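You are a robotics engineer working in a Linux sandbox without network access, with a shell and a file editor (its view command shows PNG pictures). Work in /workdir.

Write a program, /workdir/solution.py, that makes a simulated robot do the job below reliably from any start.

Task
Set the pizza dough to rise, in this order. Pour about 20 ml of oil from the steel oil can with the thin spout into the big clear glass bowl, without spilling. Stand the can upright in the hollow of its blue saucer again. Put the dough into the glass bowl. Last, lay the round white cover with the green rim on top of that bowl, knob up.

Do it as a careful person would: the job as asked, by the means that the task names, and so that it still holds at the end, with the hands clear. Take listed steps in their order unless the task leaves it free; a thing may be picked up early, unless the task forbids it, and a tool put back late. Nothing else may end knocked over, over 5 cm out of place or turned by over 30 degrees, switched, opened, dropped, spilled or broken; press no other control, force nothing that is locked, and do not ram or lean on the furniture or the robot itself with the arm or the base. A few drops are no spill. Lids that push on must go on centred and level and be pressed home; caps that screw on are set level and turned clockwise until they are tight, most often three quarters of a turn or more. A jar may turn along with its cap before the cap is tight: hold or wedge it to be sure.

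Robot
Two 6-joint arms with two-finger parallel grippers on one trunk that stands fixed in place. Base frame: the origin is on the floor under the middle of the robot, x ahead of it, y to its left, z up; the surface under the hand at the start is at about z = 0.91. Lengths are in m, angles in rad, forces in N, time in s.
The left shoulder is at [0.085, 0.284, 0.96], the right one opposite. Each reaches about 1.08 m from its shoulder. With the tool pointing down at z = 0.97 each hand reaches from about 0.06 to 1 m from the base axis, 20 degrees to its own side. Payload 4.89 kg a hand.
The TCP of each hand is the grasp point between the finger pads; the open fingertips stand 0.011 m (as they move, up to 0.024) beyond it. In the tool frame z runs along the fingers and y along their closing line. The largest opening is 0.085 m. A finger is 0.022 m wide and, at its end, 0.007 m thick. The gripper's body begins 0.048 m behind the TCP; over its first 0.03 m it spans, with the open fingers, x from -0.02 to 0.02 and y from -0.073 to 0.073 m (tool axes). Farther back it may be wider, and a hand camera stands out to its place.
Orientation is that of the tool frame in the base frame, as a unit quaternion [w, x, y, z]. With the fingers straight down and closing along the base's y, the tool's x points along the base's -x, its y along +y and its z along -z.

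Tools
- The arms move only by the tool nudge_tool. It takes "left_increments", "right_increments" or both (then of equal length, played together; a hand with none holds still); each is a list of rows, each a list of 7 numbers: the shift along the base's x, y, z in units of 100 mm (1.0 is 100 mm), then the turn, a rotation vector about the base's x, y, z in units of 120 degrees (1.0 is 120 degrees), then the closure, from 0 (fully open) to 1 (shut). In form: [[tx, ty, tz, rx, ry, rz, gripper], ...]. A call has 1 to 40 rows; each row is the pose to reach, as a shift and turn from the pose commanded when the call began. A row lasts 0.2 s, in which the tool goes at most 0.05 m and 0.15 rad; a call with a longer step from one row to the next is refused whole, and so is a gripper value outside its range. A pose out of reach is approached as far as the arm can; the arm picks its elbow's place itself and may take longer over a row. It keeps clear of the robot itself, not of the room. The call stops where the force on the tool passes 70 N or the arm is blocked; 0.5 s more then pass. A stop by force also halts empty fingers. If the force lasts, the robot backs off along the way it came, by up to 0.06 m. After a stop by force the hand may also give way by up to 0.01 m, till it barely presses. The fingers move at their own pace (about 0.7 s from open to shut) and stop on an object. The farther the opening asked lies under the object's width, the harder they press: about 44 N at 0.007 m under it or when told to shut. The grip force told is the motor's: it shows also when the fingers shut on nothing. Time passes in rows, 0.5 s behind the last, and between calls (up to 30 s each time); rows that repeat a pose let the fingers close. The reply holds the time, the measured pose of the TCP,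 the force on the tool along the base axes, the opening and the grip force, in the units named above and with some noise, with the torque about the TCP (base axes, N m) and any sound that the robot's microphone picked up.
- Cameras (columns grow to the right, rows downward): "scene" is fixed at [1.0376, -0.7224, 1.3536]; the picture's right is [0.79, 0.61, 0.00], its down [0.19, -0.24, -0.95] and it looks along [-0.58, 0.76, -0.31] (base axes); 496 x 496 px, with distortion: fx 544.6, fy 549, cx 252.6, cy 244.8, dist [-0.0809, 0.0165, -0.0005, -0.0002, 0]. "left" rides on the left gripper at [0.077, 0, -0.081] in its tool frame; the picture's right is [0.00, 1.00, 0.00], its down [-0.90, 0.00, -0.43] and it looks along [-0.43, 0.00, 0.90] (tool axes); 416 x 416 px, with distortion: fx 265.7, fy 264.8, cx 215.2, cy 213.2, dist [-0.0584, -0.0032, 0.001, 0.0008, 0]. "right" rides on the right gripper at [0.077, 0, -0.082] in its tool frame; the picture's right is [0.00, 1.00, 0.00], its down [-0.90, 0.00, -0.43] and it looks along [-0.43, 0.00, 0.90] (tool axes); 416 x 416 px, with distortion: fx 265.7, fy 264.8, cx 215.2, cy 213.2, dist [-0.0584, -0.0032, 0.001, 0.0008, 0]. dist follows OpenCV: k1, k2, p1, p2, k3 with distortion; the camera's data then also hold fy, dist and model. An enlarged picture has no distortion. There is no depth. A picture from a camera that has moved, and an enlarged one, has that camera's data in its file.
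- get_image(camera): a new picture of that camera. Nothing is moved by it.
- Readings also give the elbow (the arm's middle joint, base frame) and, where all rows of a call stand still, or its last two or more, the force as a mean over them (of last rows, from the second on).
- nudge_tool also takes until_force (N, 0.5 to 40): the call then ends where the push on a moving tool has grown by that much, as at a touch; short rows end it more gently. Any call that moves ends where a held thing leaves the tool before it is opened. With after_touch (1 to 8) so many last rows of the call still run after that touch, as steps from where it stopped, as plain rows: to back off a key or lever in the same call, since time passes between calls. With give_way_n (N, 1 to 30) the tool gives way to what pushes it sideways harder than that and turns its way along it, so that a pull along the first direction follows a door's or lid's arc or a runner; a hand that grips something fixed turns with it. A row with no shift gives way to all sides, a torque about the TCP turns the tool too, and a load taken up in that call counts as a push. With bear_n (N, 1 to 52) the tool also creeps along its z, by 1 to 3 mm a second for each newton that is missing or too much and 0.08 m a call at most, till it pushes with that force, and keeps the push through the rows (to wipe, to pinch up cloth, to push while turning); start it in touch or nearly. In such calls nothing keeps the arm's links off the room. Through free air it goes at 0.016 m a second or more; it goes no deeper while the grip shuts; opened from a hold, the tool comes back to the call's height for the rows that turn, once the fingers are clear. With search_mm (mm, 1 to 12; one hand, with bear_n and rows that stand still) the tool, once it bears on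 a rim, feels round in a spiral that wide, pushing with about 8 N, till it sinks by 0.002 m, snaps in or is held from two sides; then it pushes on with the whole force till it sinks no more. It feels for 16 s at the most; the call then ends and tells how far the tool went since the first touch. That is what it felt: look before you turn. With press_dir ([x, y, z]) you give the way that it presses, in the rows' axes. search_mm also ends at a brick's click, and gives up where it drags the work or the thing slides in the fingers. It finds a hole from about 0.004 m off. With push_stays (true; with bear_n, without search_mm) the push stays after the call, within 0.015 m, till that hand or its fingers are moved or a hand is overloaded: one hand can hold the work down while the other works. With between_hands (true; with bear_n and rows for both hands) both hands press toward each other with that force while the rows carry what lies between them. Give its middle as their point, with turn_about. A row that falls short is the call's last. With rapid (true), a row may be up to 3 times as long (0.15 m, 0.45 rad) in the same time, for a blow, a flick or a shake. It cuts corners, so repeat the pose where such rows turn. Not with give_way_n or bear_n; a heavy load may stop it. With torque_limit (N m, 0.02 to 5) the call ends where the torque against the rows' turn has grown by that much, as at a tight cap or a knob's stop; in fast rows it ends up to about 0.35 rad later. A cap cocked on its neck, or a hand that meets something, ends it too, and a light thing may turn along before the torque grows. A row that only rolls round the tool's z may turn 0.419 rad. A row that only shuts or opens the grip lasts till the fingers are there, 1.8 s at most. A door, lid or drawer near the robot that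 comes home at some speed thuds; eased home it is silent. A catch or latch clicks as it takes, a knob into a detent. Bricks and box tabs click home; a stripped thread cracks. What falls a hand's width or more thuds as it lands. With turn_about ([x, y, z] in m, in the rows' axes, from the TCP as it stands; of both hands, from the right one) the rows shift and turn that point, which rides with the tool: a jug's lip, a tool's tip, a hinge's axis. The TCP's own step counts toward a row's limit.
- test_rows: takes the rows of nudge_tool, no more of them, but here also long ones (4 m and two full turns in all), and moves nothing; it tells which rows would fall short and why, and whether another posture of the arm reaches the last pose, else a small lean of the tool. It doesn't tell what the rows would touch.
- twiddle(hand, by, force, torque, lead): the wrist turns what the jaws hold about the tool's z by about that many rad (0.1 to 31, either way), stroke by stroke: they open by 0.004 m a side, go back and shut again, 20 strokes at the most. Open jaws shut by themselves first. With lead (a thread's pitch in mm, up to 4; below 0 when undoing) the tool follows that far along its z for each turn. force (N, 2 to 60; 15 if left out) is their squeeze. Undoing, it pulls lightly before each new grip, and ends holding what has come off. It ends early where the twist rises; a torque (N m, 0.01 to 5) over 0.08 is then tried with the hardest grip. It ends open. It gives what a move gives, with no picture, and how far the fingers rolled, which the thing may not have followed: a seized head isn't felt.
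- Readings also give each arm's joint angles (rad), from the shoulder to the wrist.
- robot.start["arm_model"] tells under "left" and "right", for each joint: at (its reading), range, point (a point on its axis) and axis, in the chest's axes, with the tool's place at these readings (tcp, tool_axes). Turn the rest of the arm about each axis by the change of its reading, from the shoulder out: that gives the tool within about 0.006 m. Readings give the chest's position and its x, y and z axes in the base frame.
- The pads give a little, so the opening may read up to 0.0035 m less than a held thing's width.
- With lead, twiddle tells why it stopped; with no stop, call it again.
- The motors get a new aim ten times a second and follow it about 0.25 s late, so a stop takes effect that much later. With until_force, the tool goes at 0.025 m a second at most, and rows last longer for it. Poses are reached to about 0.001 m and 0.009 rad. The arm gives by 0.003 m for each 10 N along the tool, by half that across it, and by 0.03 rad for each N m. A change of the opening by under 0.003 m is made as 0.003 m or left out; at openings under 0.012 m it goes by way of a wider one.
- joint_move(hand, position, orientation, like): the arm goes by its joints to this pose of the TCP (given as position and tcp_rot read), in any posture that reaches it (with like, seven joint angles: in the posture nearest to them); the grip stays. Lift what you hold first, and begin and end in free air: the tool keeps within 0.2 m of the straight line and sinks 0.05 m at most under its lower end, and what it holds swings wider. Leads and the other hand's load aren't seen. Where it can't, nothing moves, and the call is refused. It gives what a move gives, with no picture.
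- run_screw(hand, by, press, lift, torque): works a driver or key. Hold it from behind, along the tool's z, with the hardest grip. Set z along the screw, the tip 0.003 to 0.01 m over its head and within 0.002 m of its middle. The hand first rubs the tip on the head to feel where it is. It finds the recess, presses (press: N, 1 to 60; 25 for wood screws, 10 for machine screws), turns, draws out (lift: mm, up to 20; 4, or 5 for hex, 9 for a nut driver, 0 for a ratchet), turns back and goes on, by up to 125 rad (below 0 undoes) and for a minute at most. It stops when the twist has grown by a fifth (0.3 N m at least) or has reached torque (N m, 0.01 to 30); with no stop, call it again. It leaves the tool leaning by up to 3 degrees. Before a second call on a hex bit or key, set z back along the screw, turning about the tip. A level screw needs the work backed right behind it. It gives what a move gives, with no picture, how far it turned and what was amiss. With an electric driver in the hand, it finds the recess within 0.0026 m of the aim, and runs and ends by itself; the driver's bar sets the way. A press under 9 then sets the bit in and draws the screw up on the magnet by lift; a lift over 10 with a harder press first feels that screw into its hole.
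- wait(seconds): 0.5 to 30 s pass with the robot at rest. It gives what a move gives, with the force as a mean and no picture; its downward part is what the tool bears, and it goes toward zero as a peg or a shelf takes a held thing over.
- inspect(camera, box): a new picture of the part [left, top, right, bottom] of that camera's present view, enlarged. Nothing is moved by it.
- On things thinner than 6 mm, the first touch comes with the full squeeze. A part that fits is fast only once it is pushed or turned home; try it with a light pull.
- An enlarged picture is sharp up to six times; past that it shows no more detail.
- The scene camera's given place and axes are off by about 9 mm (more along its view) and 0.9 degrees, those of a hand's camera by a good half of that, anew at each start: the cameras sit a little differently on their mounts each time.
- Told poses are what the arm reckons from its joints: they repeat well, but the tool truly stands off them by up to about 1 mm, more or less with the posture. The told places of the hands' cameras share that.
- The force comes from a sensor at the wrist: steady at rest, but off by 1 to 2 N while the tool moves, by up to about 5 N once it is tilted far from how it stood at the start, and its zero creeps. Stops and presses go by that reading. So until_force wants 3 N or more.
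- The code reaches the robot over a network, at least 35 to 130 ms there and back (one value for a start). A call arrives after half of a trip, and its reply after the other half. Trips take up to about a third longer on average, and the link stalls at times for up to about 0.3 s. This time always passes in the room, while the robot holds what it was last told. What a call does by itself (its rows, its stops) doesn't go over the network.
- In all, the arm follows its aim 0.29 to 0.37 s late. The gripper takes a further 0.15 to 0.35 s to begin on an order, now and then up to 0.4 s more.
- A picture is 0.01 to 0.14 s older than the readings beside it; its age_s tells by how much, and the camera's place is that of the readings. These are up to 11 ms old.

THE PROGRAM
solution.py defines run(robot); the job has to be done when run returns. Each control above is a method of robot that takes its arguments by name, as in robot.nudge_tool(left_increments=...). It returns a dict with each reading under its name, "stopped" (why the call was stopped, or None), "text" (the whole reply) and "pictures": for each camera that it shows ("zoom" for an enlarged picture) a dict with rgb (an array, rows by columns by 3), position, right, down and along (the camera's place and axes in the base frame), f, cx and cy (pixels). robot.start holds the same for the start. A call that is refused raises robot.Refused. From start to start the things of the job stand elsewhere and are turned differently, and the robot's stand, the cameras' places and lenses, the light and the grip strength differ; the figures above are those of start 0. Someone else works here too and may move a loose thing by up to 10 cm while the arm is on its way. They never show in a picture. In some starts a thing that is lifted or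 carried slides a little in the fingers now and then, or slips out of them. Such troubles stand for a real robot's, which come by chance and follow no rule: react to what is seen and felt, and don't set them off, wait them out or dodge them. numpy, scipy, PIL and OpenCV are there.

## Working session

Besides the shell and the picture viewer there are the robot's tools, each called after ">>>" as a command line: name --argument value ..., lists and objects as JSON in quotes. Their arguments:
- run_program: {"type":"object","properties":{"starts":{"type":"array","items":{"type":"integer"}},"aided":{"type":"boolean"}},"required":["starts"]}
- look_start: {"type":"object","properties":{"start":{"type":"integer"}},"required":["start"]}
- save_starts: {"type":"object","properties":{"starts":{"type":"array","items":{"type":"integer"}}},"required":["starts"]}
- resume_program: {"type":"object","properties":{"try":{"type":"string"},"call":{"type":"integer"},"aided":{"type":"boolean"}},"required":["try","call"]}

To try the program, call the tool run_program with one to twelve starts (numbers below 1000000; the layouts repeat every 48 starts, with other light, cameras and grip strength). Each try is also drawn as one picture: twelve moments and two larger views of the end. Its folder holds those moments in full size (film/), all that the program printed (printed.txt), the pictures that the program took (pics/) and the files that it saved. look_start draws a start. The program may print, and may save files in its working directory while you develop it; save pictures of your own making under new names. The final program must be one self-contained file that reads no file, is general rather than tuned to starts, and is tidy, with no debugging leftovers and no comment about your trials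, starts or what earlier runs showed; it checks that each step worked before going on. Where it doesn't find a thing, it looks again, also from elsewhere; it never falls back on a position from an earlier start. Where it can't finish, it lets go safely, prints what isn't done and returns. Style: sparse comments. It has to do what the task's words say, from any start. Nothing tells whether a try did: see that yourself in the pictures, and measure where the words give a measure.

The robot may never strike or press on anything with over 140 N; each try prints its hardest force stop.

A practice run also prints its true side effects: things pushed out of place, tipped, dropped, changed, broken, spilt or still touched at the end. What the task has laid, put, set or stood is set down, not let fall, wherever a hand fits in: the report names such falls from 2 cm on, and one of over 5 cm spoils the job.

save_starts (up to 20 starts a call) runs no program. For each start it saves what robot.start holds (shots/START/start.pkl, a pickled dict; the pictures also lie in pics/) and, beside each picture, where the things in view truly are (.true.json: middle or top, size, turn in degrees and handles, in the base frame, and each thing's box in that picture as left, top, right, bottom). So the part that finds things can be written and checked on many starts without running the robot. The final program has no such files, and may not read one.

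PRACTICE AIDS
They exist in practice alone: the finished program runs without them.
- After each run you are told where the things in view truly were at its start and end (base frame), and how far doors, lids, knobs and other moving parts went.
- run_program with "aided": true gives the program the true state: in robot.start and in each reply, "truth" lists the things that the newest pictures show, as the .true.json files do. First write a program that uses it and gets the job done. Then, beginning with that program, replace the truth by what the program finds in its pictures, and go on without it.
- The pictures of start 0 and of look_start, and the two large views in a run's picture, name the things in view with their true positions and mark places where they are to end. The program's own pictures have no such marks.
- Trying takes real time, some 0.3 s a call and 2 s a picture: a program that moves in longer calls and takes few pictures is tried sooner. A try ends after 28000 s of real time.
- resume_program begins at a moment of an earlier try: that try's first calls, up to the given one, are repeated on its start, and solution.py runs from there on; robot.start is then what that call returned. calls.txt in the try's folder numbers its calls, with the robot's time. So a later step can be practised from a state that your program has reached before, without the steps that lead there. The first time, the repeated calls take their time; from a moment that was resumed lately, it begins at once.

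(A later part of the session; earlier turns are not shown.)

View /workdir/dev/m.png

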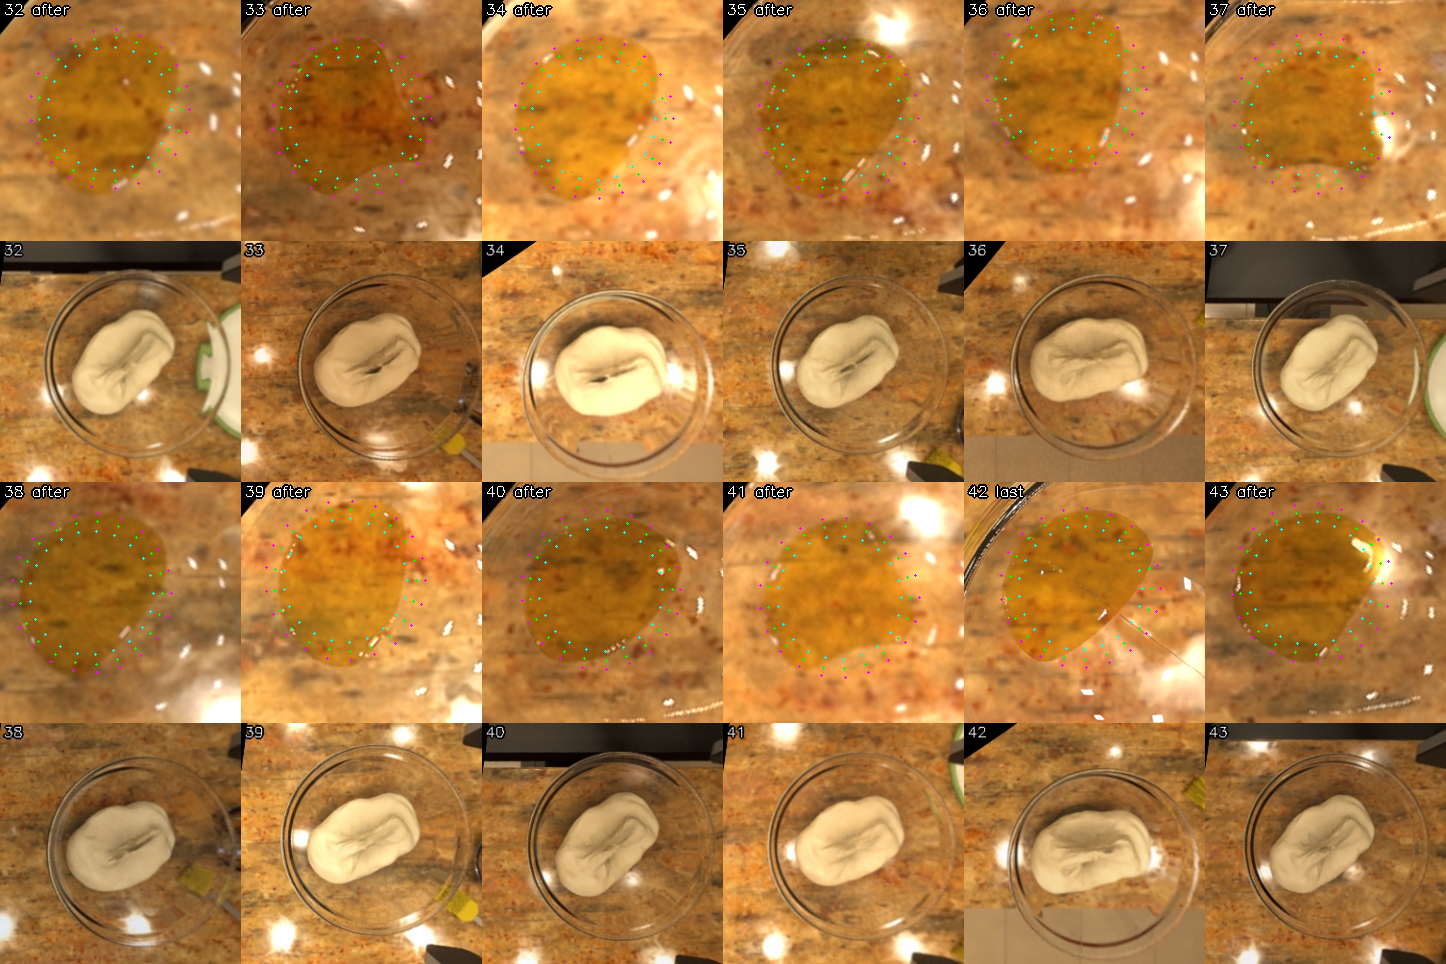

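>>> run_program --starts '[169,175,217,223,168,174,166,170,44,45,46,47]'

```text
start 169: the program ran to its end; ended at 219 s after 147 calls; force stops 0; side effects: none; picture: runs/024_start169/film.png
truly, at the start (base frame, m): steel oil can middle [0.637, -0.173, 0.998], turned 66.0 degrees; glass mixing bowl middle [0.558, 0.067, 0.965], turned 177.0 degrees; pizza dough middle [0.732, 0.371, 0.933]; round bowl cover middle [0.95, -0.382, 0.929], turned 171.0 degrees; glass bowl rim top [0.558, 0.067, 1.02], turned 177.0 degrees; oil can lid middle [0.635, -0.178, 1.094], turned to -0.0 degrees (shut 0.0, open 105.0); silicone basting brush middle [0.511, -0.155, 0.916], turned 50.0 degrees
truly, at the end (base frame, m): steel oil can middle [0.637, -0.173, 0.999], turned 66.0 degrees; glass mixing bowl middle [0.558, 0.067, 0.965], turned 177.0 degrees; pizza dough middle [0.557, 0.073, 0.951]; round bowl cover middle [0.557, 0.069, 1.039], turned 156.0 degrees; glass bowl rim top [0.558, 0.067, 1.02], turned 177.0 degrees; oil can lid middle [0.632, -0.178, 1.095], turned to -0.0 degrees (shut 0.0, open 105.0); brush bristles middle [0.567, -0.089, 0.916], turned to 1.7 degrees (shut -60.0, open 60.0); silicone basting brush middle [0.511, -0.155, 0.916], turned 50.0 degrees; blue saucer middle [0.635, -0.178, 0.92], turned 90.0 degrees
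truly, parts that move: oil can lid turns from 0 (shut) to 105 (open) degrees: -0 at the start, -0 to -0 on the way, -0 at the end; brush bristles turns from -60 (shut) to 60 (open) degrees: 1.7 at the start, 1.7 to 1.7 on the way, 1.7 at the end; island left drawer slides from 0 (shut) to 420 (open) mm: 0 at the start, 0 to 0 on the way, 0 at the end; island middle top drawer slides from 0 (shut) to 420 (open) mm: 0 at the start, 0 to 0 on the way, 0 at the end
About 19 ml of oil are in the bowl.
Trouble with the cover: it is not where it was expected
The dough is set to rise.

start 175: the program ran to its end; ended at 202 s after 137 calls; force stops 0; side effects: none; picture: runs/024_start175/film.png
truly, at the start (base frame, m): steel oil can middle [0.637, -0.173, 0.998], turned 66.0 degrees; glass mixing bowl middle [0.761, 0.11, 0.965], turned -4.0 degrees; saucer top [0.635, -0.178, 0.914], turned 90.0 degrees; pizza dough middle [0.732, 0.371, 0.933]; round bowl cover middle [0.837, -0.43, 0.929], turned 86.0 degrees; glass bowl rim top [0.761, 0.11, 1.02], turned -4.0 degrees; oil can lid middle [0.635, -0.178, 1.094], turned to -0.0 degrees (shut 0.0, open 105.0); silicone basting brush middle [0.511, -0.155, 0.916], turned 50.0 degrees; brush bristles middle [0.567, -0.089, 0.916], turned to 1.7 degrees (shut -60.0, open 60.0); blue saucer middle [0.635, -0.178, 0.92], turned 90.0 degrees; steel mixer bowl middle [0.461, -0.444, 0.994], turned 98.0 degrees
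truly, at the end (base frame, m): steel oil can middle [0.637, -0.174, 0.999], turned 66.0 degrees; glass mixing bowl middle [0.761, 0.11, 0.965], turned -4.0 degrees; saucer top [0.635, -0.178, 0.914], turned 90.0 degrees; pizza dough middle [0.764, 0.112, 0.95]; round bowl cover middle [0.761, 0.11, 1.039], turned 176.0 degrees; glass bowl rim top [0.761, 0.11, 1.02], turned -4.0 degrees; oil can lid middle [0.635, -0.178, 1.095], turned to -0.0 degrees (shut 0.0, open 105.0); brush bristles middle [0.567, -0.089, 0.916], turned to 1.7 degrees (shut -60.0, open 60.0); blue saucer middle [0.635, -0.178, 0.92], turned 90.0 degrees; silicone basting brush middle [0.511, -0.155, 0.916], turned 50.0 degrees
truly, parts that move: oil can lid turns from 0 (shut) to 105 (open) degrees: -0 at the start, -0 to -0 on the way, -0 at the end; brush bristles turns from -60 (shut) to 60 (open) degrees: 1.7 at the start, 1.7 to 1.7 on the way, 1.7 at the end; island left drawer slides from 0 (shut) to 420 (open) mm: 0 at the start, 0 to 0 on the way, 0 at the end; island middle top drawer slides from 0 (shut) to 420 (open) mm: 0 at the start, 0 to 0 on the way, 0 at the end
About 20 ml of oil are in the bowl.
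The dough is set to rise.

start 217: the program ran to its end; ended at 203 s after 135 calls; force stops 0; side effects: none; picture: runs/024_start217/film.png
truly, at the start (base frame, m): steel oil can middle [0.637, -0.173, 0.998], turned 66.0 degrees; glass mixing bowl middle [0.558, 0.067, 0.965], turned 177.0 degrees; pizza dough middle [0.732, 0.371, 0.933]; round bowl cover middle [0.95, -0.382, 0.929], turned 171.0 degrees; glass bowl rim top [0.558, 0.067, 1.02], turned 177.0 degrees; oil can lid middle [0.635, -0.178, 1.094], turned to -0.0 degrees (shut 0.0, open 105.0); silicone basting brush middle [0.511, -0.155, 0.916], turned 50.0 degrees
truly, at the end (base frame, m): steel oil can middle [0.636, -0.174, 0.998], turned 66.0 degrees; glass mixing bowl middle [0.558, 0.067, 0.965], turned 177.0 degrees; pizza dough middle [0.559, 0.071, 0.95]; round bowl cover middle [0.556, 0.068, 1.039], turned 158.0 degrees; glass bowl rim top [0.558, 0.067, 1.02], turned 177.0 degrees; oil can lid middle [0.634, -0.179, 1.094], turned to -0.0 degrees (shut 0.0, open 105.0); brush bristles middle [0.567, -0.089, 0.916], turned to 1.7 degrees (shut -60.0, open 60.0); silicone basting brush middle [0.511, -0.155, 0.916], turned 50.0 degrees; blue saucer middle [0.634, -0.178, 0.92], turned 90.0 degrees
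truly, parts that move: oil can lid turns from 0 (shut) to 105 (open) degrees: -0 at the start, -0 to -0 on the way, -0 at the end; brush bristles turns from -60 (shut) to 60 (open) degrees: 1.7 at the start, 1.7 to 1.7 on the way, 1.7 at the end; island left drawer slides from 0 (shut) to 420 (open) mm: 0 at the start, 0 to 0 on the way, 0 at the end; island middle top drawer slides from 0 (shut) to 420 (open) mm: 0 at the start, 0 to 0 on the way, 0 at the end
About 19 ml of oil are in the bowl.
The dough is set to rise.

start 223: the program ran to its end; ended at 207 s after 137 calls; force stops 0; side effects: none; picture: runs/024_start223/film.png
truly, at the start (base frame, m): steel oil can middle [0.637, -0.173, 0.998], turned 66.0 degrees; glass mixing bowl middle [0.761, 0.11, 0.965], turned -4.0 degrees; pizza dough middle [0.732, 0.371, 0.933]; round bowl cover middle [0.837, -0.43, 0.929], turned 86.0 degrees; glass bowl rim top [0.761, 0.11, 1.02], turned -4.0 degrees; oil can lid middle [0.635, -0.178, 1.094], turned to -0.0 degrees (shut 0.0, open 105.0); silicone basting brush middle [0.511, -0.155, 0.916], turned 50.0 degrees; brush bristles middle [0.567, -0.089, 0.916], turned to 1.7 degrees (shut -60.0, open 60.0)
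truly, at the end (base frame, m): steel oil can middle [0.638, -0.173, 0.998], turned 70.0 degrees; glass mixing bowl middle [0.761, 0.11, 0.965], turned -4.0 degrees; saucer top [0.635, -0.178, 0.914], turned 90.0 degrees; pizza dough middle [0.763, 0.106, 0.956]; round bowl cover middle [0.761, 0.11, 1.039], turned 173.0 degrees; glass bowl rim top [0.761, 0.11, 1.02], turned -4.0 degrees; oil can lid middle [0.636, -0.178, 1.094], turned to -0.0 degrees (shut 0.0, open 105.0); brush bristles middle [0.567, -0.089, 0.916], turned to 1.7 degrees (shut -60.0, open 60.0); blue saucer middle [0.635, -0.178, 0.92], turned 90.0 degrees; silicone basting brush middle [0.511, -0.155, 0.916], turned 50.0 degrees
truly, parts that move: oil can lid turns from 0 (shut) to 105 (open) degrees: -0 at the start, -0 to -0 on the way, -0 at the end; brush bristles turns from -60 (shut) to 60 (open) degrees: 1.7 at the start, 1.7 to 1.7 on the way, 1.7 at the end; island left drawer slides from 0 (shut) to 420 (open) mm: 0 at the start, 0 to 0 on the way, 0 at the end; island middle top drawer slides from 0 (shut) to 420 (open) mm: 0 at the start, 0 to 0 on the way, 0 at the end
About 21 ml of oil are in the bowl.
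The dough is set to rise.

start 168: the program ran to its end; ended at 174 s after 135 calls; force stops 0; side effects: none; picture: runs/024_start168/film.png
truly, at the start (base frame, m): steel oil can middle [0.613, 0.223, 0.998], turned -114.0 degrees; glass mixing bowl middle [0.659, -0.024, 0.965], turned 175.0 degrees; saucer top [0.615, 0.228, 0.914], turned -90.0 degrees; pizza dough middle [0.518, -0.321, 0.933]; round bowl cover middle [0.308, 0.118, 0.929], turned 70.0 degrees; glass bowl rim top [0.659, -0.024, 1.02], turned 175.0 degrees; oil can lid middle [0.615, 0.228, 1.094], turned to -0.0 degrees (shut 0.0, open 105.0)
truly, at the end (base frame, m): steel oil can middle [0.613, 0.223, 0.998], turned -116.0 degrees; glass mixing bowl middle [0.659, -0.024, 0.965], turned 174.0 degrees; round bowl cover middle [0.661, -0.022, 1.039], turned 9.0 degrees; glass bowl rim top [0.659, -0.024, 1.02], turned 174.0 degrees; oil can lid middle [0.616, 0.228, 1.094], turned to -0.0 degrees (shut 0.0, open 105.0); brush bristles middle [0.683, 0.139, 0.916], turned to 1.7 degrees (shut -60.0, open 60.0); silicone basting brush middle [0.739, 0.205, 0.916], turned -130.0 degrees; blue saucer middle [0.615, 0.228, 0.92], turned -90.0 degrees
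truly, parts that move: oil can lid turns from 0 (shut) to 105 (open) degrees: -0 at the start, -0 to -0 on the way, -0 at the end; brush bristles turns from -60 (shut) to 60 (open) degrees: 1.7 at the start, 1.7 to 1.7 on the way, 1.7 at the end
About 20 ml of oil are in the bowl.
The dough is set to rise.

start 174: the program ran to its end; ended at 176 s after 137 calls; force stops 0; side effects: none; picture: runs/024_start174/film.png
truly, at the start (base frame, m): steel oil can middle [0.663, 0.273, 0.998], turned -114.0 degrees; glass mixing bowl middle [0.369, -0.084, 0.965], turned -176.0 degrees; saucer top [0.665, 0.278, 0.914], turned -90.0 degrees; pizza dough middle [0.568, -0.271, 0.933]; round bowl cover middle [0.386, 0.325, 0.929], turned 162.0 degrees; glass bowl rim top [0.369, -0.084, 1.02], turned -176.0 degrees; oil can lid middle [0.665, 0.278, 1.094], turned to -0.0 degrees (shut 0.0, open 105.0); blue saucer middle [0.665, 0.278, 0.92], turned -90.0 degrees; brush bristles middle [0.733, 0.189, 0.916], turned to 1.7 degrees (shut -60.0, open 60.0); silicone basting brush middle [0.79, 0.255, 0.916], turned -131.0 degrees
truly, at the end (base frame, m): steel oil can middle [0.663, 0.272, 0.998], turned -114.0 degrees; glass mixing bowl middle [0.369, -0.084, 0.965], turned -176.0 degrees; saucer top [0.665, 0.278, 0.914], turned -90.0 degrees; round bowl cover middle [0.368, -0.08, 1.039], turned 102.0 degrees; glass bowl rim top [0.369, -0.084, 1.02], turned -176.0 degrees
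truly, parts that move: oil can lid turns from 0 (shut) to 105 (open) degrees: -0 at the start, -0 to -0 on the way, -0 at the end; brush bristles turns from -60 (shut) to 60 (open) degrees: 1.7 at the start, 1.7 to 1.7 on the way, 1.7 at the end
About 20 ml of oil are in the bowl.
The dough is set to rise.

start 166: the program ran to its end; ended at 244 s after 146 calls; force stops 0; side effects: none; picture: runs/024_start166/film.png
truly, at the start (base frame, m): steel oil can middle [0.713, 0.323, 0.998], turned -114.0 degrees; glass mixing bowl middle [0.659, 0.043, 0.965], turned 64.0 degrees; saucer top [0.715, 0.328, 0.914], turned -90.0 degrees; pizza dough middle [0.618, -0.221, 0.933]; round bowl cover middle [0.403, 0.613, 0.929], turned 176.0 degrees; glass bowl rim top [0.659, 0.043, 1.02], turned 64.0 degrees; oil can lid middle [0.715, 0.328, 1.094], turned to -0.0 degrees (shut 0.0, open 105.0); blue saucer middle [0.715, 0.328, 0.92], turned -90.0 degrees; brush bristles middle [0.783, 0.239, 0.916], turned to 1.7 degrees (shut -60.0, open 60.0)
truly, at the end (base frame, m): steel oil can middle [0.713, 0.323, 0.998], turned -114.0 degrees; glass mixing bowl middle [0.659, 0.043, 0.965], turned 64.0 degrees; round bowl cover middle [0.658, 0.046, 1.039], turned 116.0 degrees; glass bowl rim top [0.659, 0.043, 1.02], turned 64.0 degrees; oil can lid middle [0.716, 0.327, 1.094], turned to -0.0 degrees (shut 0.0, open 105.0); brush bristles middle [0.783, 0.239, 0.916], turned to 1.7 degrees (shut -60.0, open 60.0); silicone basting brush middle [0.839, 0.305, 0.916], turned -130.0 degrees; blue saucer middle [0.716, 0.328, 0.92], turned -90.0 degrees
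truly, parts that move: oil can lid turns from 0 (shut) to 105 (open) degrees: -0 at the start, -0 to -0 on the way, -0 at the end; brush bristles turns from -60 (shut) to 60 (open) degrees: 1.7 at the start, 1.7 to 1.7 on the way, 1.7 at the end
About 20 ml of oil are in the bowl.
The dough is set to rise.

start 170: the program ran to its end; ended at 167 s after 133 calls; force stops 0; side effects: none; picture: runs/024_start170/film.png
truly, at the start (base frame, m): steel oil can middle [0.663, 0.323, 0.998], turned -114.0 degrees; glass mixing bowl middle [0.35, 0.037, 0.965], turned 91.0 degrees; saucer top [0.665, 0.328, 0.914], turned -90.0 degrees; pizza dough middle [0.568, -0.221, 0.933]; round bowl cover middle [0.364, 0.391, 0.929], turned 62.0 degrees; glass bowl rim top [0.35, 0.037, 1.02], turned 91.0 degrees; oil can lid middle [0.665, 0.328, 1.094], turned to -0.0 degrees (shut 0.0, open 105.0)
truly, at the end (base frame, m): steel oil can middle [0.663, 0.322, 0.998], turned -114.0 degrees; glass mixing bowl middle [0.35, 0.037, 0.965], turned 91.0 degrees; round bowl cover middle [0.352, 0.039, 1.039], turned 2.0 degrees; glass bowl rim top [0.35, 0.037, 1.02], turned 91.0 degrees; oil can lid middle [0.665, 0.327, 1.094], turned to -0.0 degrees (shut 0.0, open 105.0)
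truly, parts that move: oil can lid turns from 0 (shut) to 105 (open) degrees: -0 at the start, -0 to -0 on the way, -0 at the end; brush bristles turns from -60 (shut) to 60 (open) degrees: 1.7 at the start, 1.7 to 1.7 on the way, 1.7 at the end
About 20 ml of oil are in the bowl.
The dough is set to rise.

start 44: the program ran to its end; ended at 177 s after 135 calls; force stops 0; side effects: none; picture: runs/024_start44/film.png
truly, at the start (base frame, m): steel oil can middle [0.663, 0.223, 0.998], turned -114.0 degrees; glass mixing bowl middle [0.661, -0.029, 0.965], turned 85.0 degrees; saucer top [0.665, 0.228, 0.914], turned -90.0 degrees; pizza dough middle [0.568, -0.321, 0.933]; round bowl cover middle [0.375, 0.387, 0.929], turned -149.0 degrees; glass bowl rim top [0.661, -0.029, 1.02], turned 85.0 degrees; oil can lid middle [0.665, 0.228, 1.094], turned to -0.0 degrees (shut 0.0, open 105.0)
truly, at the end (base frame, m): steel oil can middle [0.663, 0.224, 0.999], turned -115.0 degrees; glass mixing bowl middle [0.661, -0.029, 0.965], turned 85.0 degrees; round bowl cover middle [0.662, -0.03, 1.039], turned 151.0 degrees; glass bowl rim top [0.661, -0.029, 1.02], turned 85.0 degrees; oil can lid middle [0.665, 0.229, 1.094], turned to -0.0 degrees (shut 0.0, open 105.0); brush bristles middle [0.733, 0.139, 0.916], turned to 1.7 degrees (shut -60.0, open 60.0); silicone basting brush middle [0.79, 0.205, 0.916], turned -131.0 degrees; blue saucer middle [0.665, 0.228, 0.92], turned -90.0 degrees
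truly, parts that move: oil can lid turns from 0 (shut) to 105 (open) degrees: -0 at the start, -0 to -0 on the way, -0 at the end; brush bristles turns from -60 (shut) to 60 (open) degrees: 1.7 at the start, 1.7 to 1.7 on the way, 1.7 at the end
About 19 ml of oil are in the bowl.
The dough is set to rise.

start 45: the program ran to its end; ended at 186 s after 129 calls; force stops 0; side effects: none; picture: runs/024_start45/film.png
truly, at the start (base frame, m): steel oil can middle [0.663, 0.273, 0.998], turned -114.0 degrees; glass mixing bowl middle [0.411, 0.045, 0.965], turned 1.0 degrees; saucer top [0.665, 0.278, 0.914], turned -90.0 degrees; pizza dough middle [0.568, -0.271, 0.933]; round bowl cover middle [0.368, 0.474, 0.929], turned 52.0 degrees; glass bowl rim top [0.411, 0.045, 1.02], turned 1.0 degrees; oil can lid middle [0.665, 0.278, 1.094], turned to -0.0 degrees (shut 0.0, open 105.0)
truly, at the end (base frame, m): steel oil can middle [0.663, 0.272, 0.998], turned -114.0 degrees; glass mixing bowl middle [0.411, 0.045, 0.965], turned 1.0 degrees; round bowl cover middle [0.412, 0.045, 1.039], turned -8.0 degrees; glass bowl rim top [0.411, 0.045, 1.02], turned 1.0 degrees; oil can lid middle [0.665, 0.277, 1.094], turned to -0.0 degrees (shut 0.0, open 105.0); blue saucer middle [0.665, 0.278, 0.92], turned -89.0 degrees; brush bristles middle [0.733, 0.189, 0.916], turned to 1.7 degrees (shut -60.0, open 60.0)
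truly, parts that move: oil can lid turns from 0 (shut) to 105 (open) degrees: -0 at the start, -0 to -0 on the way, -0 at the end; brush bristles turns from -60 (shut) to 60 (open) degrees: 1.7 at the start, 1.7 to 1.7 on the way, 1.7 at the end
About 21 ml of oil are in the bowl.
The dough is set to rise.

start 46: the program ran to its end; ended at 185 s after 131 calls; force stops 0; side effects: none; picture: runs/024_start46/film.png
truly, at the start (base frame, m): steel oil can middle [0.663, 0.273, 0.998], turned -114.0 degrees; glass mixing bowl middle [0.421, 0.032, 0.965], turned 90.0 degrees; saucer top [0.665, 0.278, 0.914], turned -90.0 degrees; pizza dough middle [0.568, -0.271, 0.933]; round bowl cover middle [0.373, 0.398, 0.929], turned 19.0 degrees; glass bowl rim top [0.421, 0.032, 1.02], turned 90.0 degrees; oil can lid middle [0.665, 0.278, 1.094], turned to -0.0 degrees (shut 0.0, open 105.0); blue saucer middle [0.665, 0.278, 0.92], turned -90.0 degrees
truly, at the end (base frame, m): steel oil can middle [0.663, 0.272, 0.998], turned -115.0 degrees; glass mixing bowl middle [0.421, 0.032, 0.965], turned 90.0 degrees; round bowl cover middle [0.422, 0.032, 1.039], turned -41.0 degrees; glass bowl rim top [0.421, 0.032, 1.02], turned 90.0 degrees; oil can lid middle [0.665, 0.277, 1.094], turned to -0.0 degrees (shut 0.0, open 105.0); blue saucer middle [0.665, 0.278, 0.92], turned -90.0 degrees; brush bristles middle [0.733, 0.189, 0.916], turned to 1.7 degrees (shut -60.0, open 60.0)
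truly, parts that move: oil can lid turns from 0 (shut) to 105 (open) degrees: -0 at the start, -0 to -0 on the way, -0 at the end; brush bristles turns from -60 (shut) to 60 (open) degrees: 1.7 at the start, 1.7 to 1.7 on the way, 1.7 at the end
About 20 ml of oil are in the bowl.
The dough is set to rise.

start 47: the program ran to its end; ended at 176 s after 135 calls; force stops 0; side effects: none; picture: runs/024_start47/film.png
truly, at the start (base frame, m): steel oil can middle [0.613, 0.273, 0.998], turned -114.0 degrees; glass mixing bowl middle [0.49, -0.032, 0.965], turned -173.0 degrees; saucer top [0.615, 0.278, 0.914], turned -90.0 degrees; pizza dough middle [0.518, -0.271, 0.933]; round bowl cover middle [0.309, 0.425, 0.929], turned -100.0 degrees; glass bowl rim top [0.49, -0.032, 1.02], turned -173.0 degrees; oil can lid middle [0.615, 0.278, 1.094], turned to -0.0 degrees (shut 0.0, open 105.0); blue saucer middle [0.615, 0.278, 0.92], turned -90.0 degrees; brush bristles middle [0.683, 0.189, 0.916], turned to 1.7 degrees (shut -60.0, open 60.0); silicone basting brush middle [0.74, 0.255, 0.916], turned -131.0 degrees
truly, at the end (base frame, m): steel oil can middle [0.613, 0.272, 0.998], turned -115.0 degrees; glass mixing bowl middle [0.49, -0.032, 0.965], turned -173.0 degrees; round bowl cover middle [0.49, -0.032, 1.039], turned -160.0 degrees; glass bowl rim top [0.49, -0.032, 1.02], turned -173.0 degrees; oil can lid middle [0.615, 0.277, 1.094], turned to -0.0 degrees (shut 0.0, open 105.0); brush bristles middle [0.683, 0.189, 0.916], turned to 1.7 degrees (shut -60.0, open 60.0); blue saucer middle [0.615, 0.277, 0.92], turned -90.0 degrees; silicone basting brush middle [0.74, 0.255, 0.916], turned -131.0 degrees
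truly, parts that move: oil can lid turns from 0 (shut) to 105 (open) degrees: -0 at the start, -0 to -0 on the way, -0 at the end; brush bristles turns from -60 (shut) to 60 (open) degrees: 1.7 at the start, 1.7 to 1.7 on the way, 1.7 at the end
About 21 ml of oil are in the bowl.
The dough is set to rise.
```

```bash
cd /workdir/dev; python3 ver.py 024; cp m.png m2.png; ls ../runs/024_start166/pics | grep png | head -40 | tr '\n' ' '; echo; ls ../runs/024_start169/pics | grep png | tail -26 | tr '\n' ' '
```

```text
000_left.png 000_right.png 000_scene.png 001_left.png 002_right.png 004_left.png 005_right.png 008_left.png 009_right.png 012_left.png 013_right.png 016_left.png 017_right.png 020_left.png 021_right.png 024_left.png 025_zoom.png 027_left.png 030_left.png 031_zoom.png 036_left.png 037_zoom.png 040_right.png 041_zoom.png 042_left.png 043_zoom.png 045_zoom.png 046_zoom.png 048_zoom.png 051_zoom.png 053_zoom.png 055_zoom.png 057_zoom.png 059_zoom.png 061_zoom.png 063_zoom.png 066_zoom.png 068_zoom.png 070_zoom.png 072_zoom.png 
102_left.png 105_left.png 107_left.png 116_left.png 117_right.png 126_left.png 127_right.png 128_left.png 130_right.png 135_left.png 136_right.png 139_left.png 140_right.png 142_left.png 143_right.png 146_right.png 151_right.png 155_left.png 156_zoom.png 157_right.png 161_zoom.png 162_right.png 163_zoom.png 166_right.png 167_zoom.png 172_right.png 
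```

View /workdir/dev/m2.png

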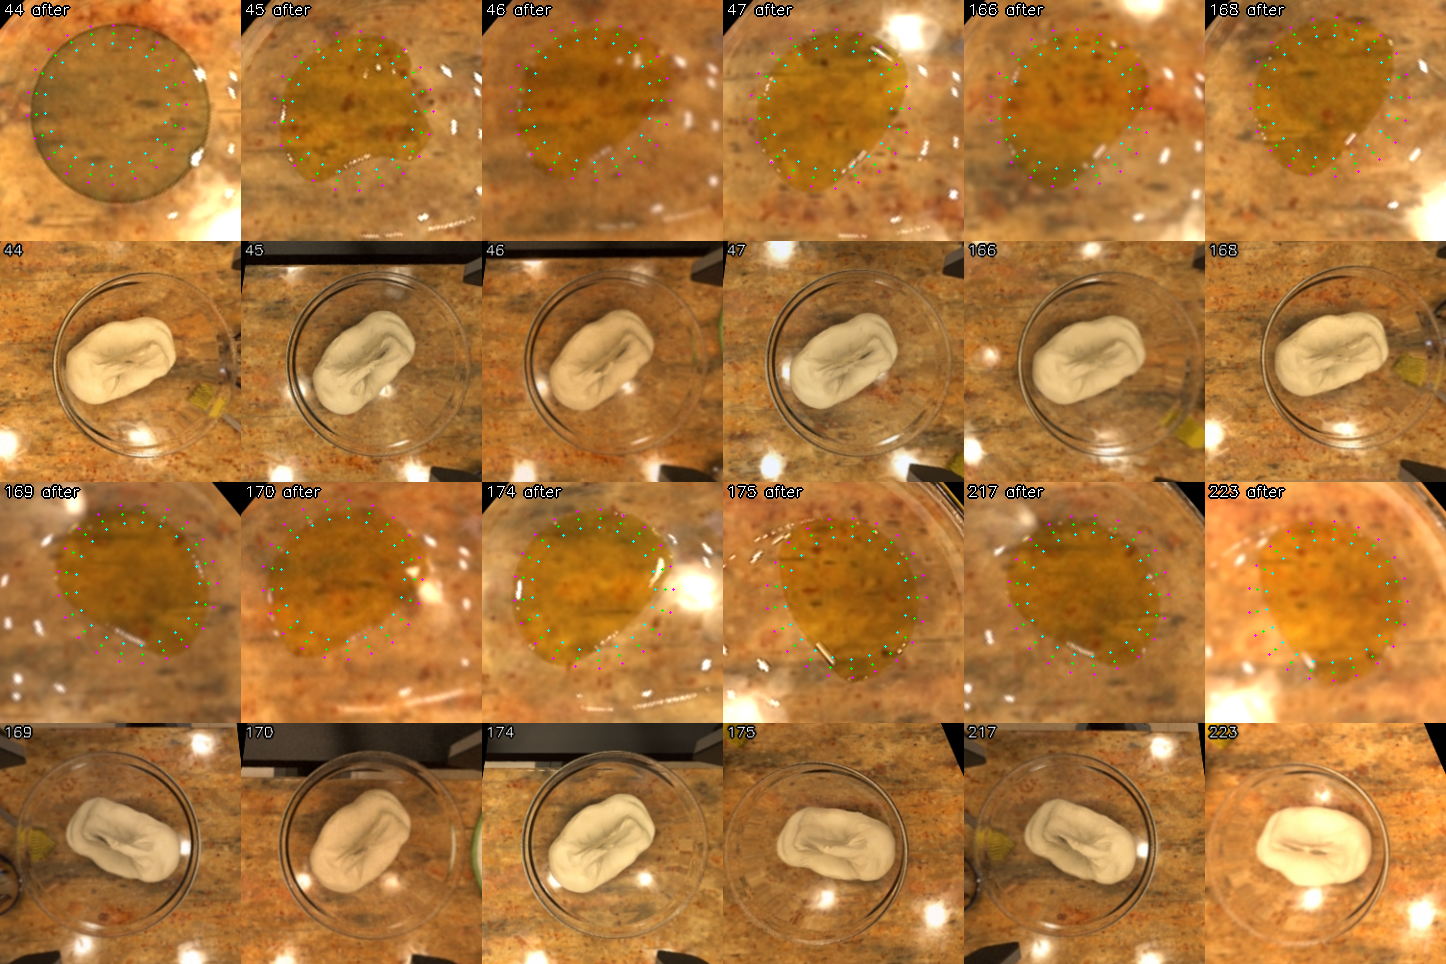

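```bash
cd /workdir && ls && ls -d */024_start44 */*/024_start44 024_start44 2>/dev/null; d=$(find . -maxdepth 3 -type d -name '024_start44' | head -1); echo $d; cat $d/printed.txt; ls $d; ls $d/pics | grep -v json | tr '\n' ' '; wc solution.py; cat dev/ver.py
```

```text
dev
dev_bak1
dev_bak2
dev_bak3
dev_bak4
pics
runs
shots
solution.py
start0
runs/024_start44
./runs/024_start44
About 19 ml of oil are in the bowl.
The dough is set to rise.
calls.txt
film
film.png
pics
printed.txt
solution.py
000_left.png 000_right.png 000_scene.png 001_left.png 002_right.png 004_left.png 005_right.png 008_left.png 009_right.png 012_left.png 013_zoom.png 015_left.png 018_left.png 019_zoom.png 024_left.png 025_zoom.png 028_right.png 029_zoom.png 030_left.png 031_zoom.png 034_zoom.png 035_zoom.png 037_zoom.png 039_zoom.png 041_zoom.png 043_zoom.png 046_zoom.png 048_zoom.png 050_zoom.png 052_zoom.png 054_zoom.png 057_zoom.png 059_zoom.png 061_zoom.png 063_zoom.png 065_zoom.png 068_zoom.png 070_zoom.png 072_zoom.png 074_zoom.png 078_left.png 079_zoom.png 082_right.png 083_zoom.png 084_left.png 085_zoom.png 088_zoom.png 089_left.png 090_zoom.png 094_left.png 095_zoom.png 100_left.png 101_zoom.png 104_right.png 107_right.png 109_right.png 118_left.png 119_right.png 128_left.png 129_right.png 130_right.png 132_left.png 138_left.png 142_right.png 143_zoom.png 144_left.png 147_zoom.png 148_left.png 149_zoom.png 152_left.png 153_zoom.png 158_left.png  1210  7190 58466 solution.py
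from ld import *
import pp as S
def view(f):
    p=json.load(open(f[:-4]+'.json')); p['rgb']=cv2.imread(f)[...,::-1]; return S.View('left',p)
A=[];B=[]
for d in sorted(glob.glob(f'/workdir/runs/{sys.argv[1]}_start*'),key=lambda d:int(d.split('start')[-1])):
    F=sorted(glob.glob(d+'/pics/*.png')); z=''.join('z' if 'zoom' in f else '.' for f in F)
    i=z.rindex('zzzzzz')+5; last=view(F[i])
    ray=last.axes@np.r_[(np.array([208,208])-last.middle)/last.focal,1]; b=S.at(last.eye+ray*(S.BOWL_FLOOR-last.eye[2])/ray[2],0.91)
    pts=S.grid(b,0.075,S.BOWL_FLOOR,0.000625); v=view(F[i+2]); rgb,seen=v.flat(pts); tag='after'
    if seen[40:-40,40:-40].mean()<0.7: rgb,seen=last.flat(pts); tag='last'
    im=np.ascontiguousarray(np.clip(rgb*1.2,0,255).astype(np.uint8)[...,::-1])
    j=z.rindex('.z',0,i)+2; old=view(F[j]).flat(pts)[0]; new=last.flat(pts)[0]
    f=lambda x:S.blur(np.log((x[...,1]+4)/(x[...,2]+4)),2); m=cv2.morphologyEx((f(new)-f(old)>0.2).astype(np.uint8),cv2.MORPH_OPEN,S.disc(6))
    c=cv2.minEnclosingCircle(max(cv2.findContours(m,0,1)[0],key=cv2.contourArea))[0]
    for ml,col in((15,(255,255,0)),(20,(0,255,0)),(25,(255,0,255))):
        r=np.sqrt(ml/3.2/np.pi*1000)/0.625
        for a in np.arange(0,6.28,0.3): cv2.circle(im,(int(c[0]+r*np.cos(a)+.5),int(c[1]+r*np.sin(a)+.5)),1,col,-1)
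    A.append(lab(im,d.split('start')[-1]+' '+tag))
    k=z.index('........',i); e=z.index('z',k)
    def good(f):
        v=view(f); return abs(v.eye[2]-1.31)<0.012 and S.apart(v.eye,b)<0.22
    c=[f for f in F[k:e] if good(f)]; B.append(lab(np.ascontiguousarray(view(c[-1]).flat(S.grid(b,0.2,0.95,0.0016))[0].astype(np.uint8)[...,::-1]),d.split('start')[-1]))
n=6; out=[]
for i in range(0,len(A),n):
    for X in (A,B): out+=X[i:i+n]+[np.zeros_like(A[0])]*(n-len(X[i:i+n]))
mont(out,n,size=241)
```

```bash
cd /workdir && grep -n "^def \|^class \|^    def " solution.py
```

```text
35:def turn(vector):
39:def unit(v):
43:def heading(angle):
47:def azimuth(v):
51:def at(point, z):
55:def apart(a, b):
59:def tilt_of(axes):
63:def levelled(axes):
69:def circle(radius, z, count=48):
73:def blur(image, sigma):
77:def disc(radius):
81:def sample(image, uv):
86:def grid(middle, half, z, step):
94:class View:
97:    def __init__(self, camera, picture, mount=np.zeros(6), screens=()):
107:    def pose(self, mount):
110:    def correct(self, mount):
118:    def project(self, points):
127:    def flat(self, points):
134:    def pixel(self, point):
139:def finger_boxes(position, axes, opening):
151:def texture_matches(views, reach):
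180:def calibrate(views):
182:    def on_table(view, rays, mounts):
187:    def misfit(mounts, matches):
205:def top(findings):
210:def edge_field(rgb, sigma=1.0):
219:def greenness(rgb):
224:def darkness(rgb, step):
229:def ring(step, *bands):
237:def correlate(image, kernel):
242:def edge_ring(rgb, seen, radius, step):
248:def dark_ring(rgb, seen, radius, step):
252:def green_ring(rgb, seen, radius, step):
256:def green_spot(rgb, seen, radius, step):
266:def find_round(views, rings, near=None, reach=0.14, z=TABLE):
288:def find_dough(views, near=None, avoid=(), z=TABLE + 0.025):
313:    def doubt(blob):
325:def resample(line, count):
330:def can_outline(eye):
334:    def tube(line):
340:    def arc(middle, u, v, radius, span, count):
361:class Fit:
364:    def __init__(self, views):
368:    def soften(self, foot, width):
374:    def best(self, poses, shifts):
379:    def refined(self, foot, axes):
388:    def loose(self, foot, axes, pivot, reach=24):
398:class CanFit(Fit):
403:    def evidence(self, view):
407:    def score(self, feet, axes):
419:    def standing(self, foot, yaw=0.0, yaw_reach=np.pi, far=False):
430:    def leaning(self, foot, axes):
440:    def resting(self, near):
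451:class CoverFit(Fit):
460:    def evidence(self, view):
463:    def score(self, feet, axes):
469:def find_cover(views):
483:def find_things(views):
491:def yellowed_area(old, new, floor):
505:def puddle_gain(before, now, bowl):
515:class Failed(Exception):
519:def posture(hand, position, axes):
529:def strain(hand, position, axes):
535:def links(hand, position, axes):
547:def crowding(hand, position, axes, obstacles):
558:def glide(hand, start, end, step, swing):
562:    def poses(twist, shares):
572:class Arms:
575:    def __init__(self, robot):
586:    def use(self, hand):
590:    def pose(self):
593:    def measured(self, hand):
597:    def opening(self, hand):
600:    def lift_force(self):
603:    def view(self, hand, picture, screens=()):
607:    def look(self, hand, screens=()):
610:    def zoom(self, hand, point, radius, screens=()):
619:    def row(self, hand, position, axes):
624:    def move(self, path, other=None, step=0.04, swing=0.14, rest=1, touch=None, exact=True):
644:    def off_aim(self, hand, position, axes):
650:    def shift(self, vector, **how):
653:    def grip(self, opening):
658:    def viewpoint(self, hand, target, bearing, offset, height):
672:    def watching(self, target, bearing, offset, height):
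679:def overhead(x, y, yaw):
699:def aloft(hand, position, axes):
706:def can_path(foot, ahead):
713:def can_approach(hand, foot, axes, bowl):
715:    def effort(path):
725:def dough_grip(hand, middle, length, bowl):
732:def dough_carry(hand, bowl, height):
740:def knob_grip(hand, foot, slant, standby, bowl, can):
744:    def axes(yaw, lean):
747:    def effort(hand_axes, *feet):
751:    def taking(yaw, lean):
756:    def laying(yaw, lean):
759:    def yaws(start, place):  # as far round as the wrist's stop allows
768:def clear_of(point, obstacle, distance):
775:class Job:
778:    def __init__(self, robot):
789:    def attempt(self, thing, step, needed):
803:    def survey(self, needed):
820:    def use_hand_near(self, place):
823:    def may_have_moved(self, place, seen_there):
832:    def hold(self, foot, thing_axes):
836:    def held_pose(self):
840:    def held_screen(self, fit):
844:    def holding(self, foot, axes):
849:    def holding_level(self, foot, hand_axes):
852:    def carrying(self, foot, hand_axes):
864:    def check_hold(self, fit):
881:    def check_slide(self, fit):
885:    def close_up(self, place, rings, fit):
889:    def hover(self, place, rings, watch, fit, path):
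908:    def still_there(self, place, rings, fit, before):
915:    def set_down(self, place, rings, watch, fit, path, seat_z, hand_axes):
937:    def let_go(self):
950:    def put_back(self):
958:    def clear_hands(self):
971:    def oil_bowl(self):
990:    def watch_can(self, change):
999:    def see_can(self, near):
1004:    def note_can(self, foot, axes, score):
1009:    def can_is_home(self):
1013:    def near_can(self):
1028:    def take_can(self):
1045:    def pour_pose(self, bowl, spout, tilt):
1051:    def spout_heading(self, bowl):
1057:    def pour(self):
1097:    def see_dough(self, near, slack, z=TABLE + 0.025):
1101:    def see_bowl(self):
1109:    def take_dough(self):
1133:    def place_dough(self):
1160:    def beside(self, bowl):
1166:    def take_cover(self):
1190:    def place_cover(self):
1203:def run(robot):
```

```bash
cd /workdir && python3 -c "
import cv2,numpy as np
n=['035','054','057','059','061','063','065','068','070','072','074']
ims=[]
for k in n:
    im=cv2.resize(cv2.imread(f'runs/024_start44/pics/{k}_zoom.png'),(360,360)); cv2.putText(im,k,(5,20),0,0.7,(0,0,255),2); ims.append(im)
im=cv2.resize(cv2.imread('runs/024_start44/pics/078_left.png'),(360,360)); cv2.putText(im,'078',(5,20),0,0.7,(0,0,255),2); ims.append(im)
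cv2.imwrite('dev/s44_pour.png',np.vstack([np.hstack(ims[i:i+4]) for i in range(0,12,4)]))
"; sed -n 30,80p runs/024_start44/calls.txt | cut -c1-150; sed -n 1045,1096p solution.py; cmp solution.py runs/024_start44/solution.py && echo same
```

```text
30 48.4 s nudge_tool
31 48.4 s inspect
32 49.5 s nudge_tool
33 49.6 s inspect
34 50.6 s nudge_tool
35 50.7 s inspect
36 51.7 s nudge_tool
37 51.8 s inspect
38 52.9 s nudge_tool
39 52.9 s inspect
40 54.0 s nudge_tool
41 54.1 s inspect
42 55.1 s nudge_tool
43 55.2 s inspect
44 56.4 s nudge_tool
45 56.4 s inspect
46 57.5 s nudge_tool
47 57.5 s inspect
48 58.7 s nudge_tool
49 58.8 s inspect
50 59.9 s nudge_tool
51 60.0 s inspect
52 61.1 s nudge_tool
53 61.2 s inspect
54 62.2 s nudge_tool
55 62.3 s inspect
56 63.3 s nudge_tool
57 63.4 s inspect
58 64.5 s nudge_tool
59 64.5 s inspect
60 65.6 s nudge_tool
61 65.7 s inspect
62 66.7 s nudge_tool
63 66.8 s inspect
64 67.8 s nudge_tool
65 67.9 s inspect
66 71.2 s nudge_tool
67 73.3 s nudge_tool
68 73.4 s get_image
69 73.4 s inspect
70 78.5 s nudge_tool
71 78.5 s get_image
72 78.7 s inspect
73 78.8 s get_image
74 78.9 s inspect
75 83.7 s nudge_tool
76 83.8 s inspect
77 83.9 s get_image
78 84.0 s inspect
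79 88.5 s nudge_tool
80 91.7 s nudge_tool
    def pour_pose(self, bowl, spout, tilt):
        cos, sin = np.cos(tilt * DEG), np.sin(tilt * DEG)
        tip = at(bowl, RIM_Z + 0.025 + max(0.19 * cos - 0.028 * sin, 0.125 * cos - 0.01 * sin, 0.015))
        axes = turn(spout * Z) @ turn(tilt * DEG * Y)
        return self.holding(tip - 0.03 * heading(spout) - axes @ (SPOUT[-1, :2] @ [X, Z]), axes)

    def spout_heading(self, bowl):
        hand = self.arms.hand
        square = azimuth(bowl - ARM_BASE[hand]) + 90 * DEG * np.sign(self.in_hand[1][1, 0])
        return min((square + SIDE[hand] * change * DEG for change in (10, 25, -5, 40, -20)),
                   key=lambda spout: max(strain(hand, *self.pour_pose(bowl, spout, tilt)) for tilt in (0, 45, 90)))

    def pour(self):
        """Tips the can until a thin stream runs, and back when the puddle is large enough."""
        arms = self.arms
        self.bowl, _ = self.hover(self.bowl, BOWL, WATCH_OIL, CanFit,
                                  lambda bowl: [self.pour_pose(bowl, self.spout_heading(bowl), 0)])
        bowl, spout, earlier = self.bowl, self.spout_heading(self.bowl), self.oil

        def tip(start, end, rest):
            tilts = np.linspace(start, end, int(abs(end - start) / 7) + 2)[1:]
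            arms.move([self.pour_pose(bowl, spout, tilt) for tilt in tilts], rest=rest)
            return end

        def bowl_view():
            return arms.zoom(arms.other, at(bowl, BOWL_FLOOR), 0.11)

        self.pours_left -= 1
        tilt = tip(0, 15, 1)
        before, history, flow = bowl_view(), [], 0.0
        for _ in range(80):
            view = bowl_view()
            if find_round([view], BOWL, bowl, 0.008)[1] < 0.21:
                break
            reading, clock = earlier + puddle_gain(before, view, bowl), arms.state["clock"]
            pooled = reading < self.oil - 6  # once the puddle spreads into a pool, it can't be gauged
            self.oil = max(self.oil, reading)
            history = history[-3:] + [(clock, self.oil)]
            flow = min((self.oil - history[0][1]) / max(clock - history[0][0], 0.5), 3.2)
            if self.oil + 1.8 * flow >= OIL_ML or pooled or (tilt >= 95 and flow < 0.05):
                self.pours_left = 0
                break
            more = 5 if self.oil < earlier + 1 else 1.5 if flow < 0.8 else 0
            tilt = tip(tilt, min(tilt + more, 95), 0)
        self.oil += 1.2 * flow  # what runs on while the can is tipped back
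        tilt = tip(tilt, max(tilt - 25, 0), 8)
        tip(tilt, 0, 1)
        print(f"About {self.oil:.0f} ml of oil are in the bowl.")
        self.check_hold(CanFit)

    # ---- dough

same
```

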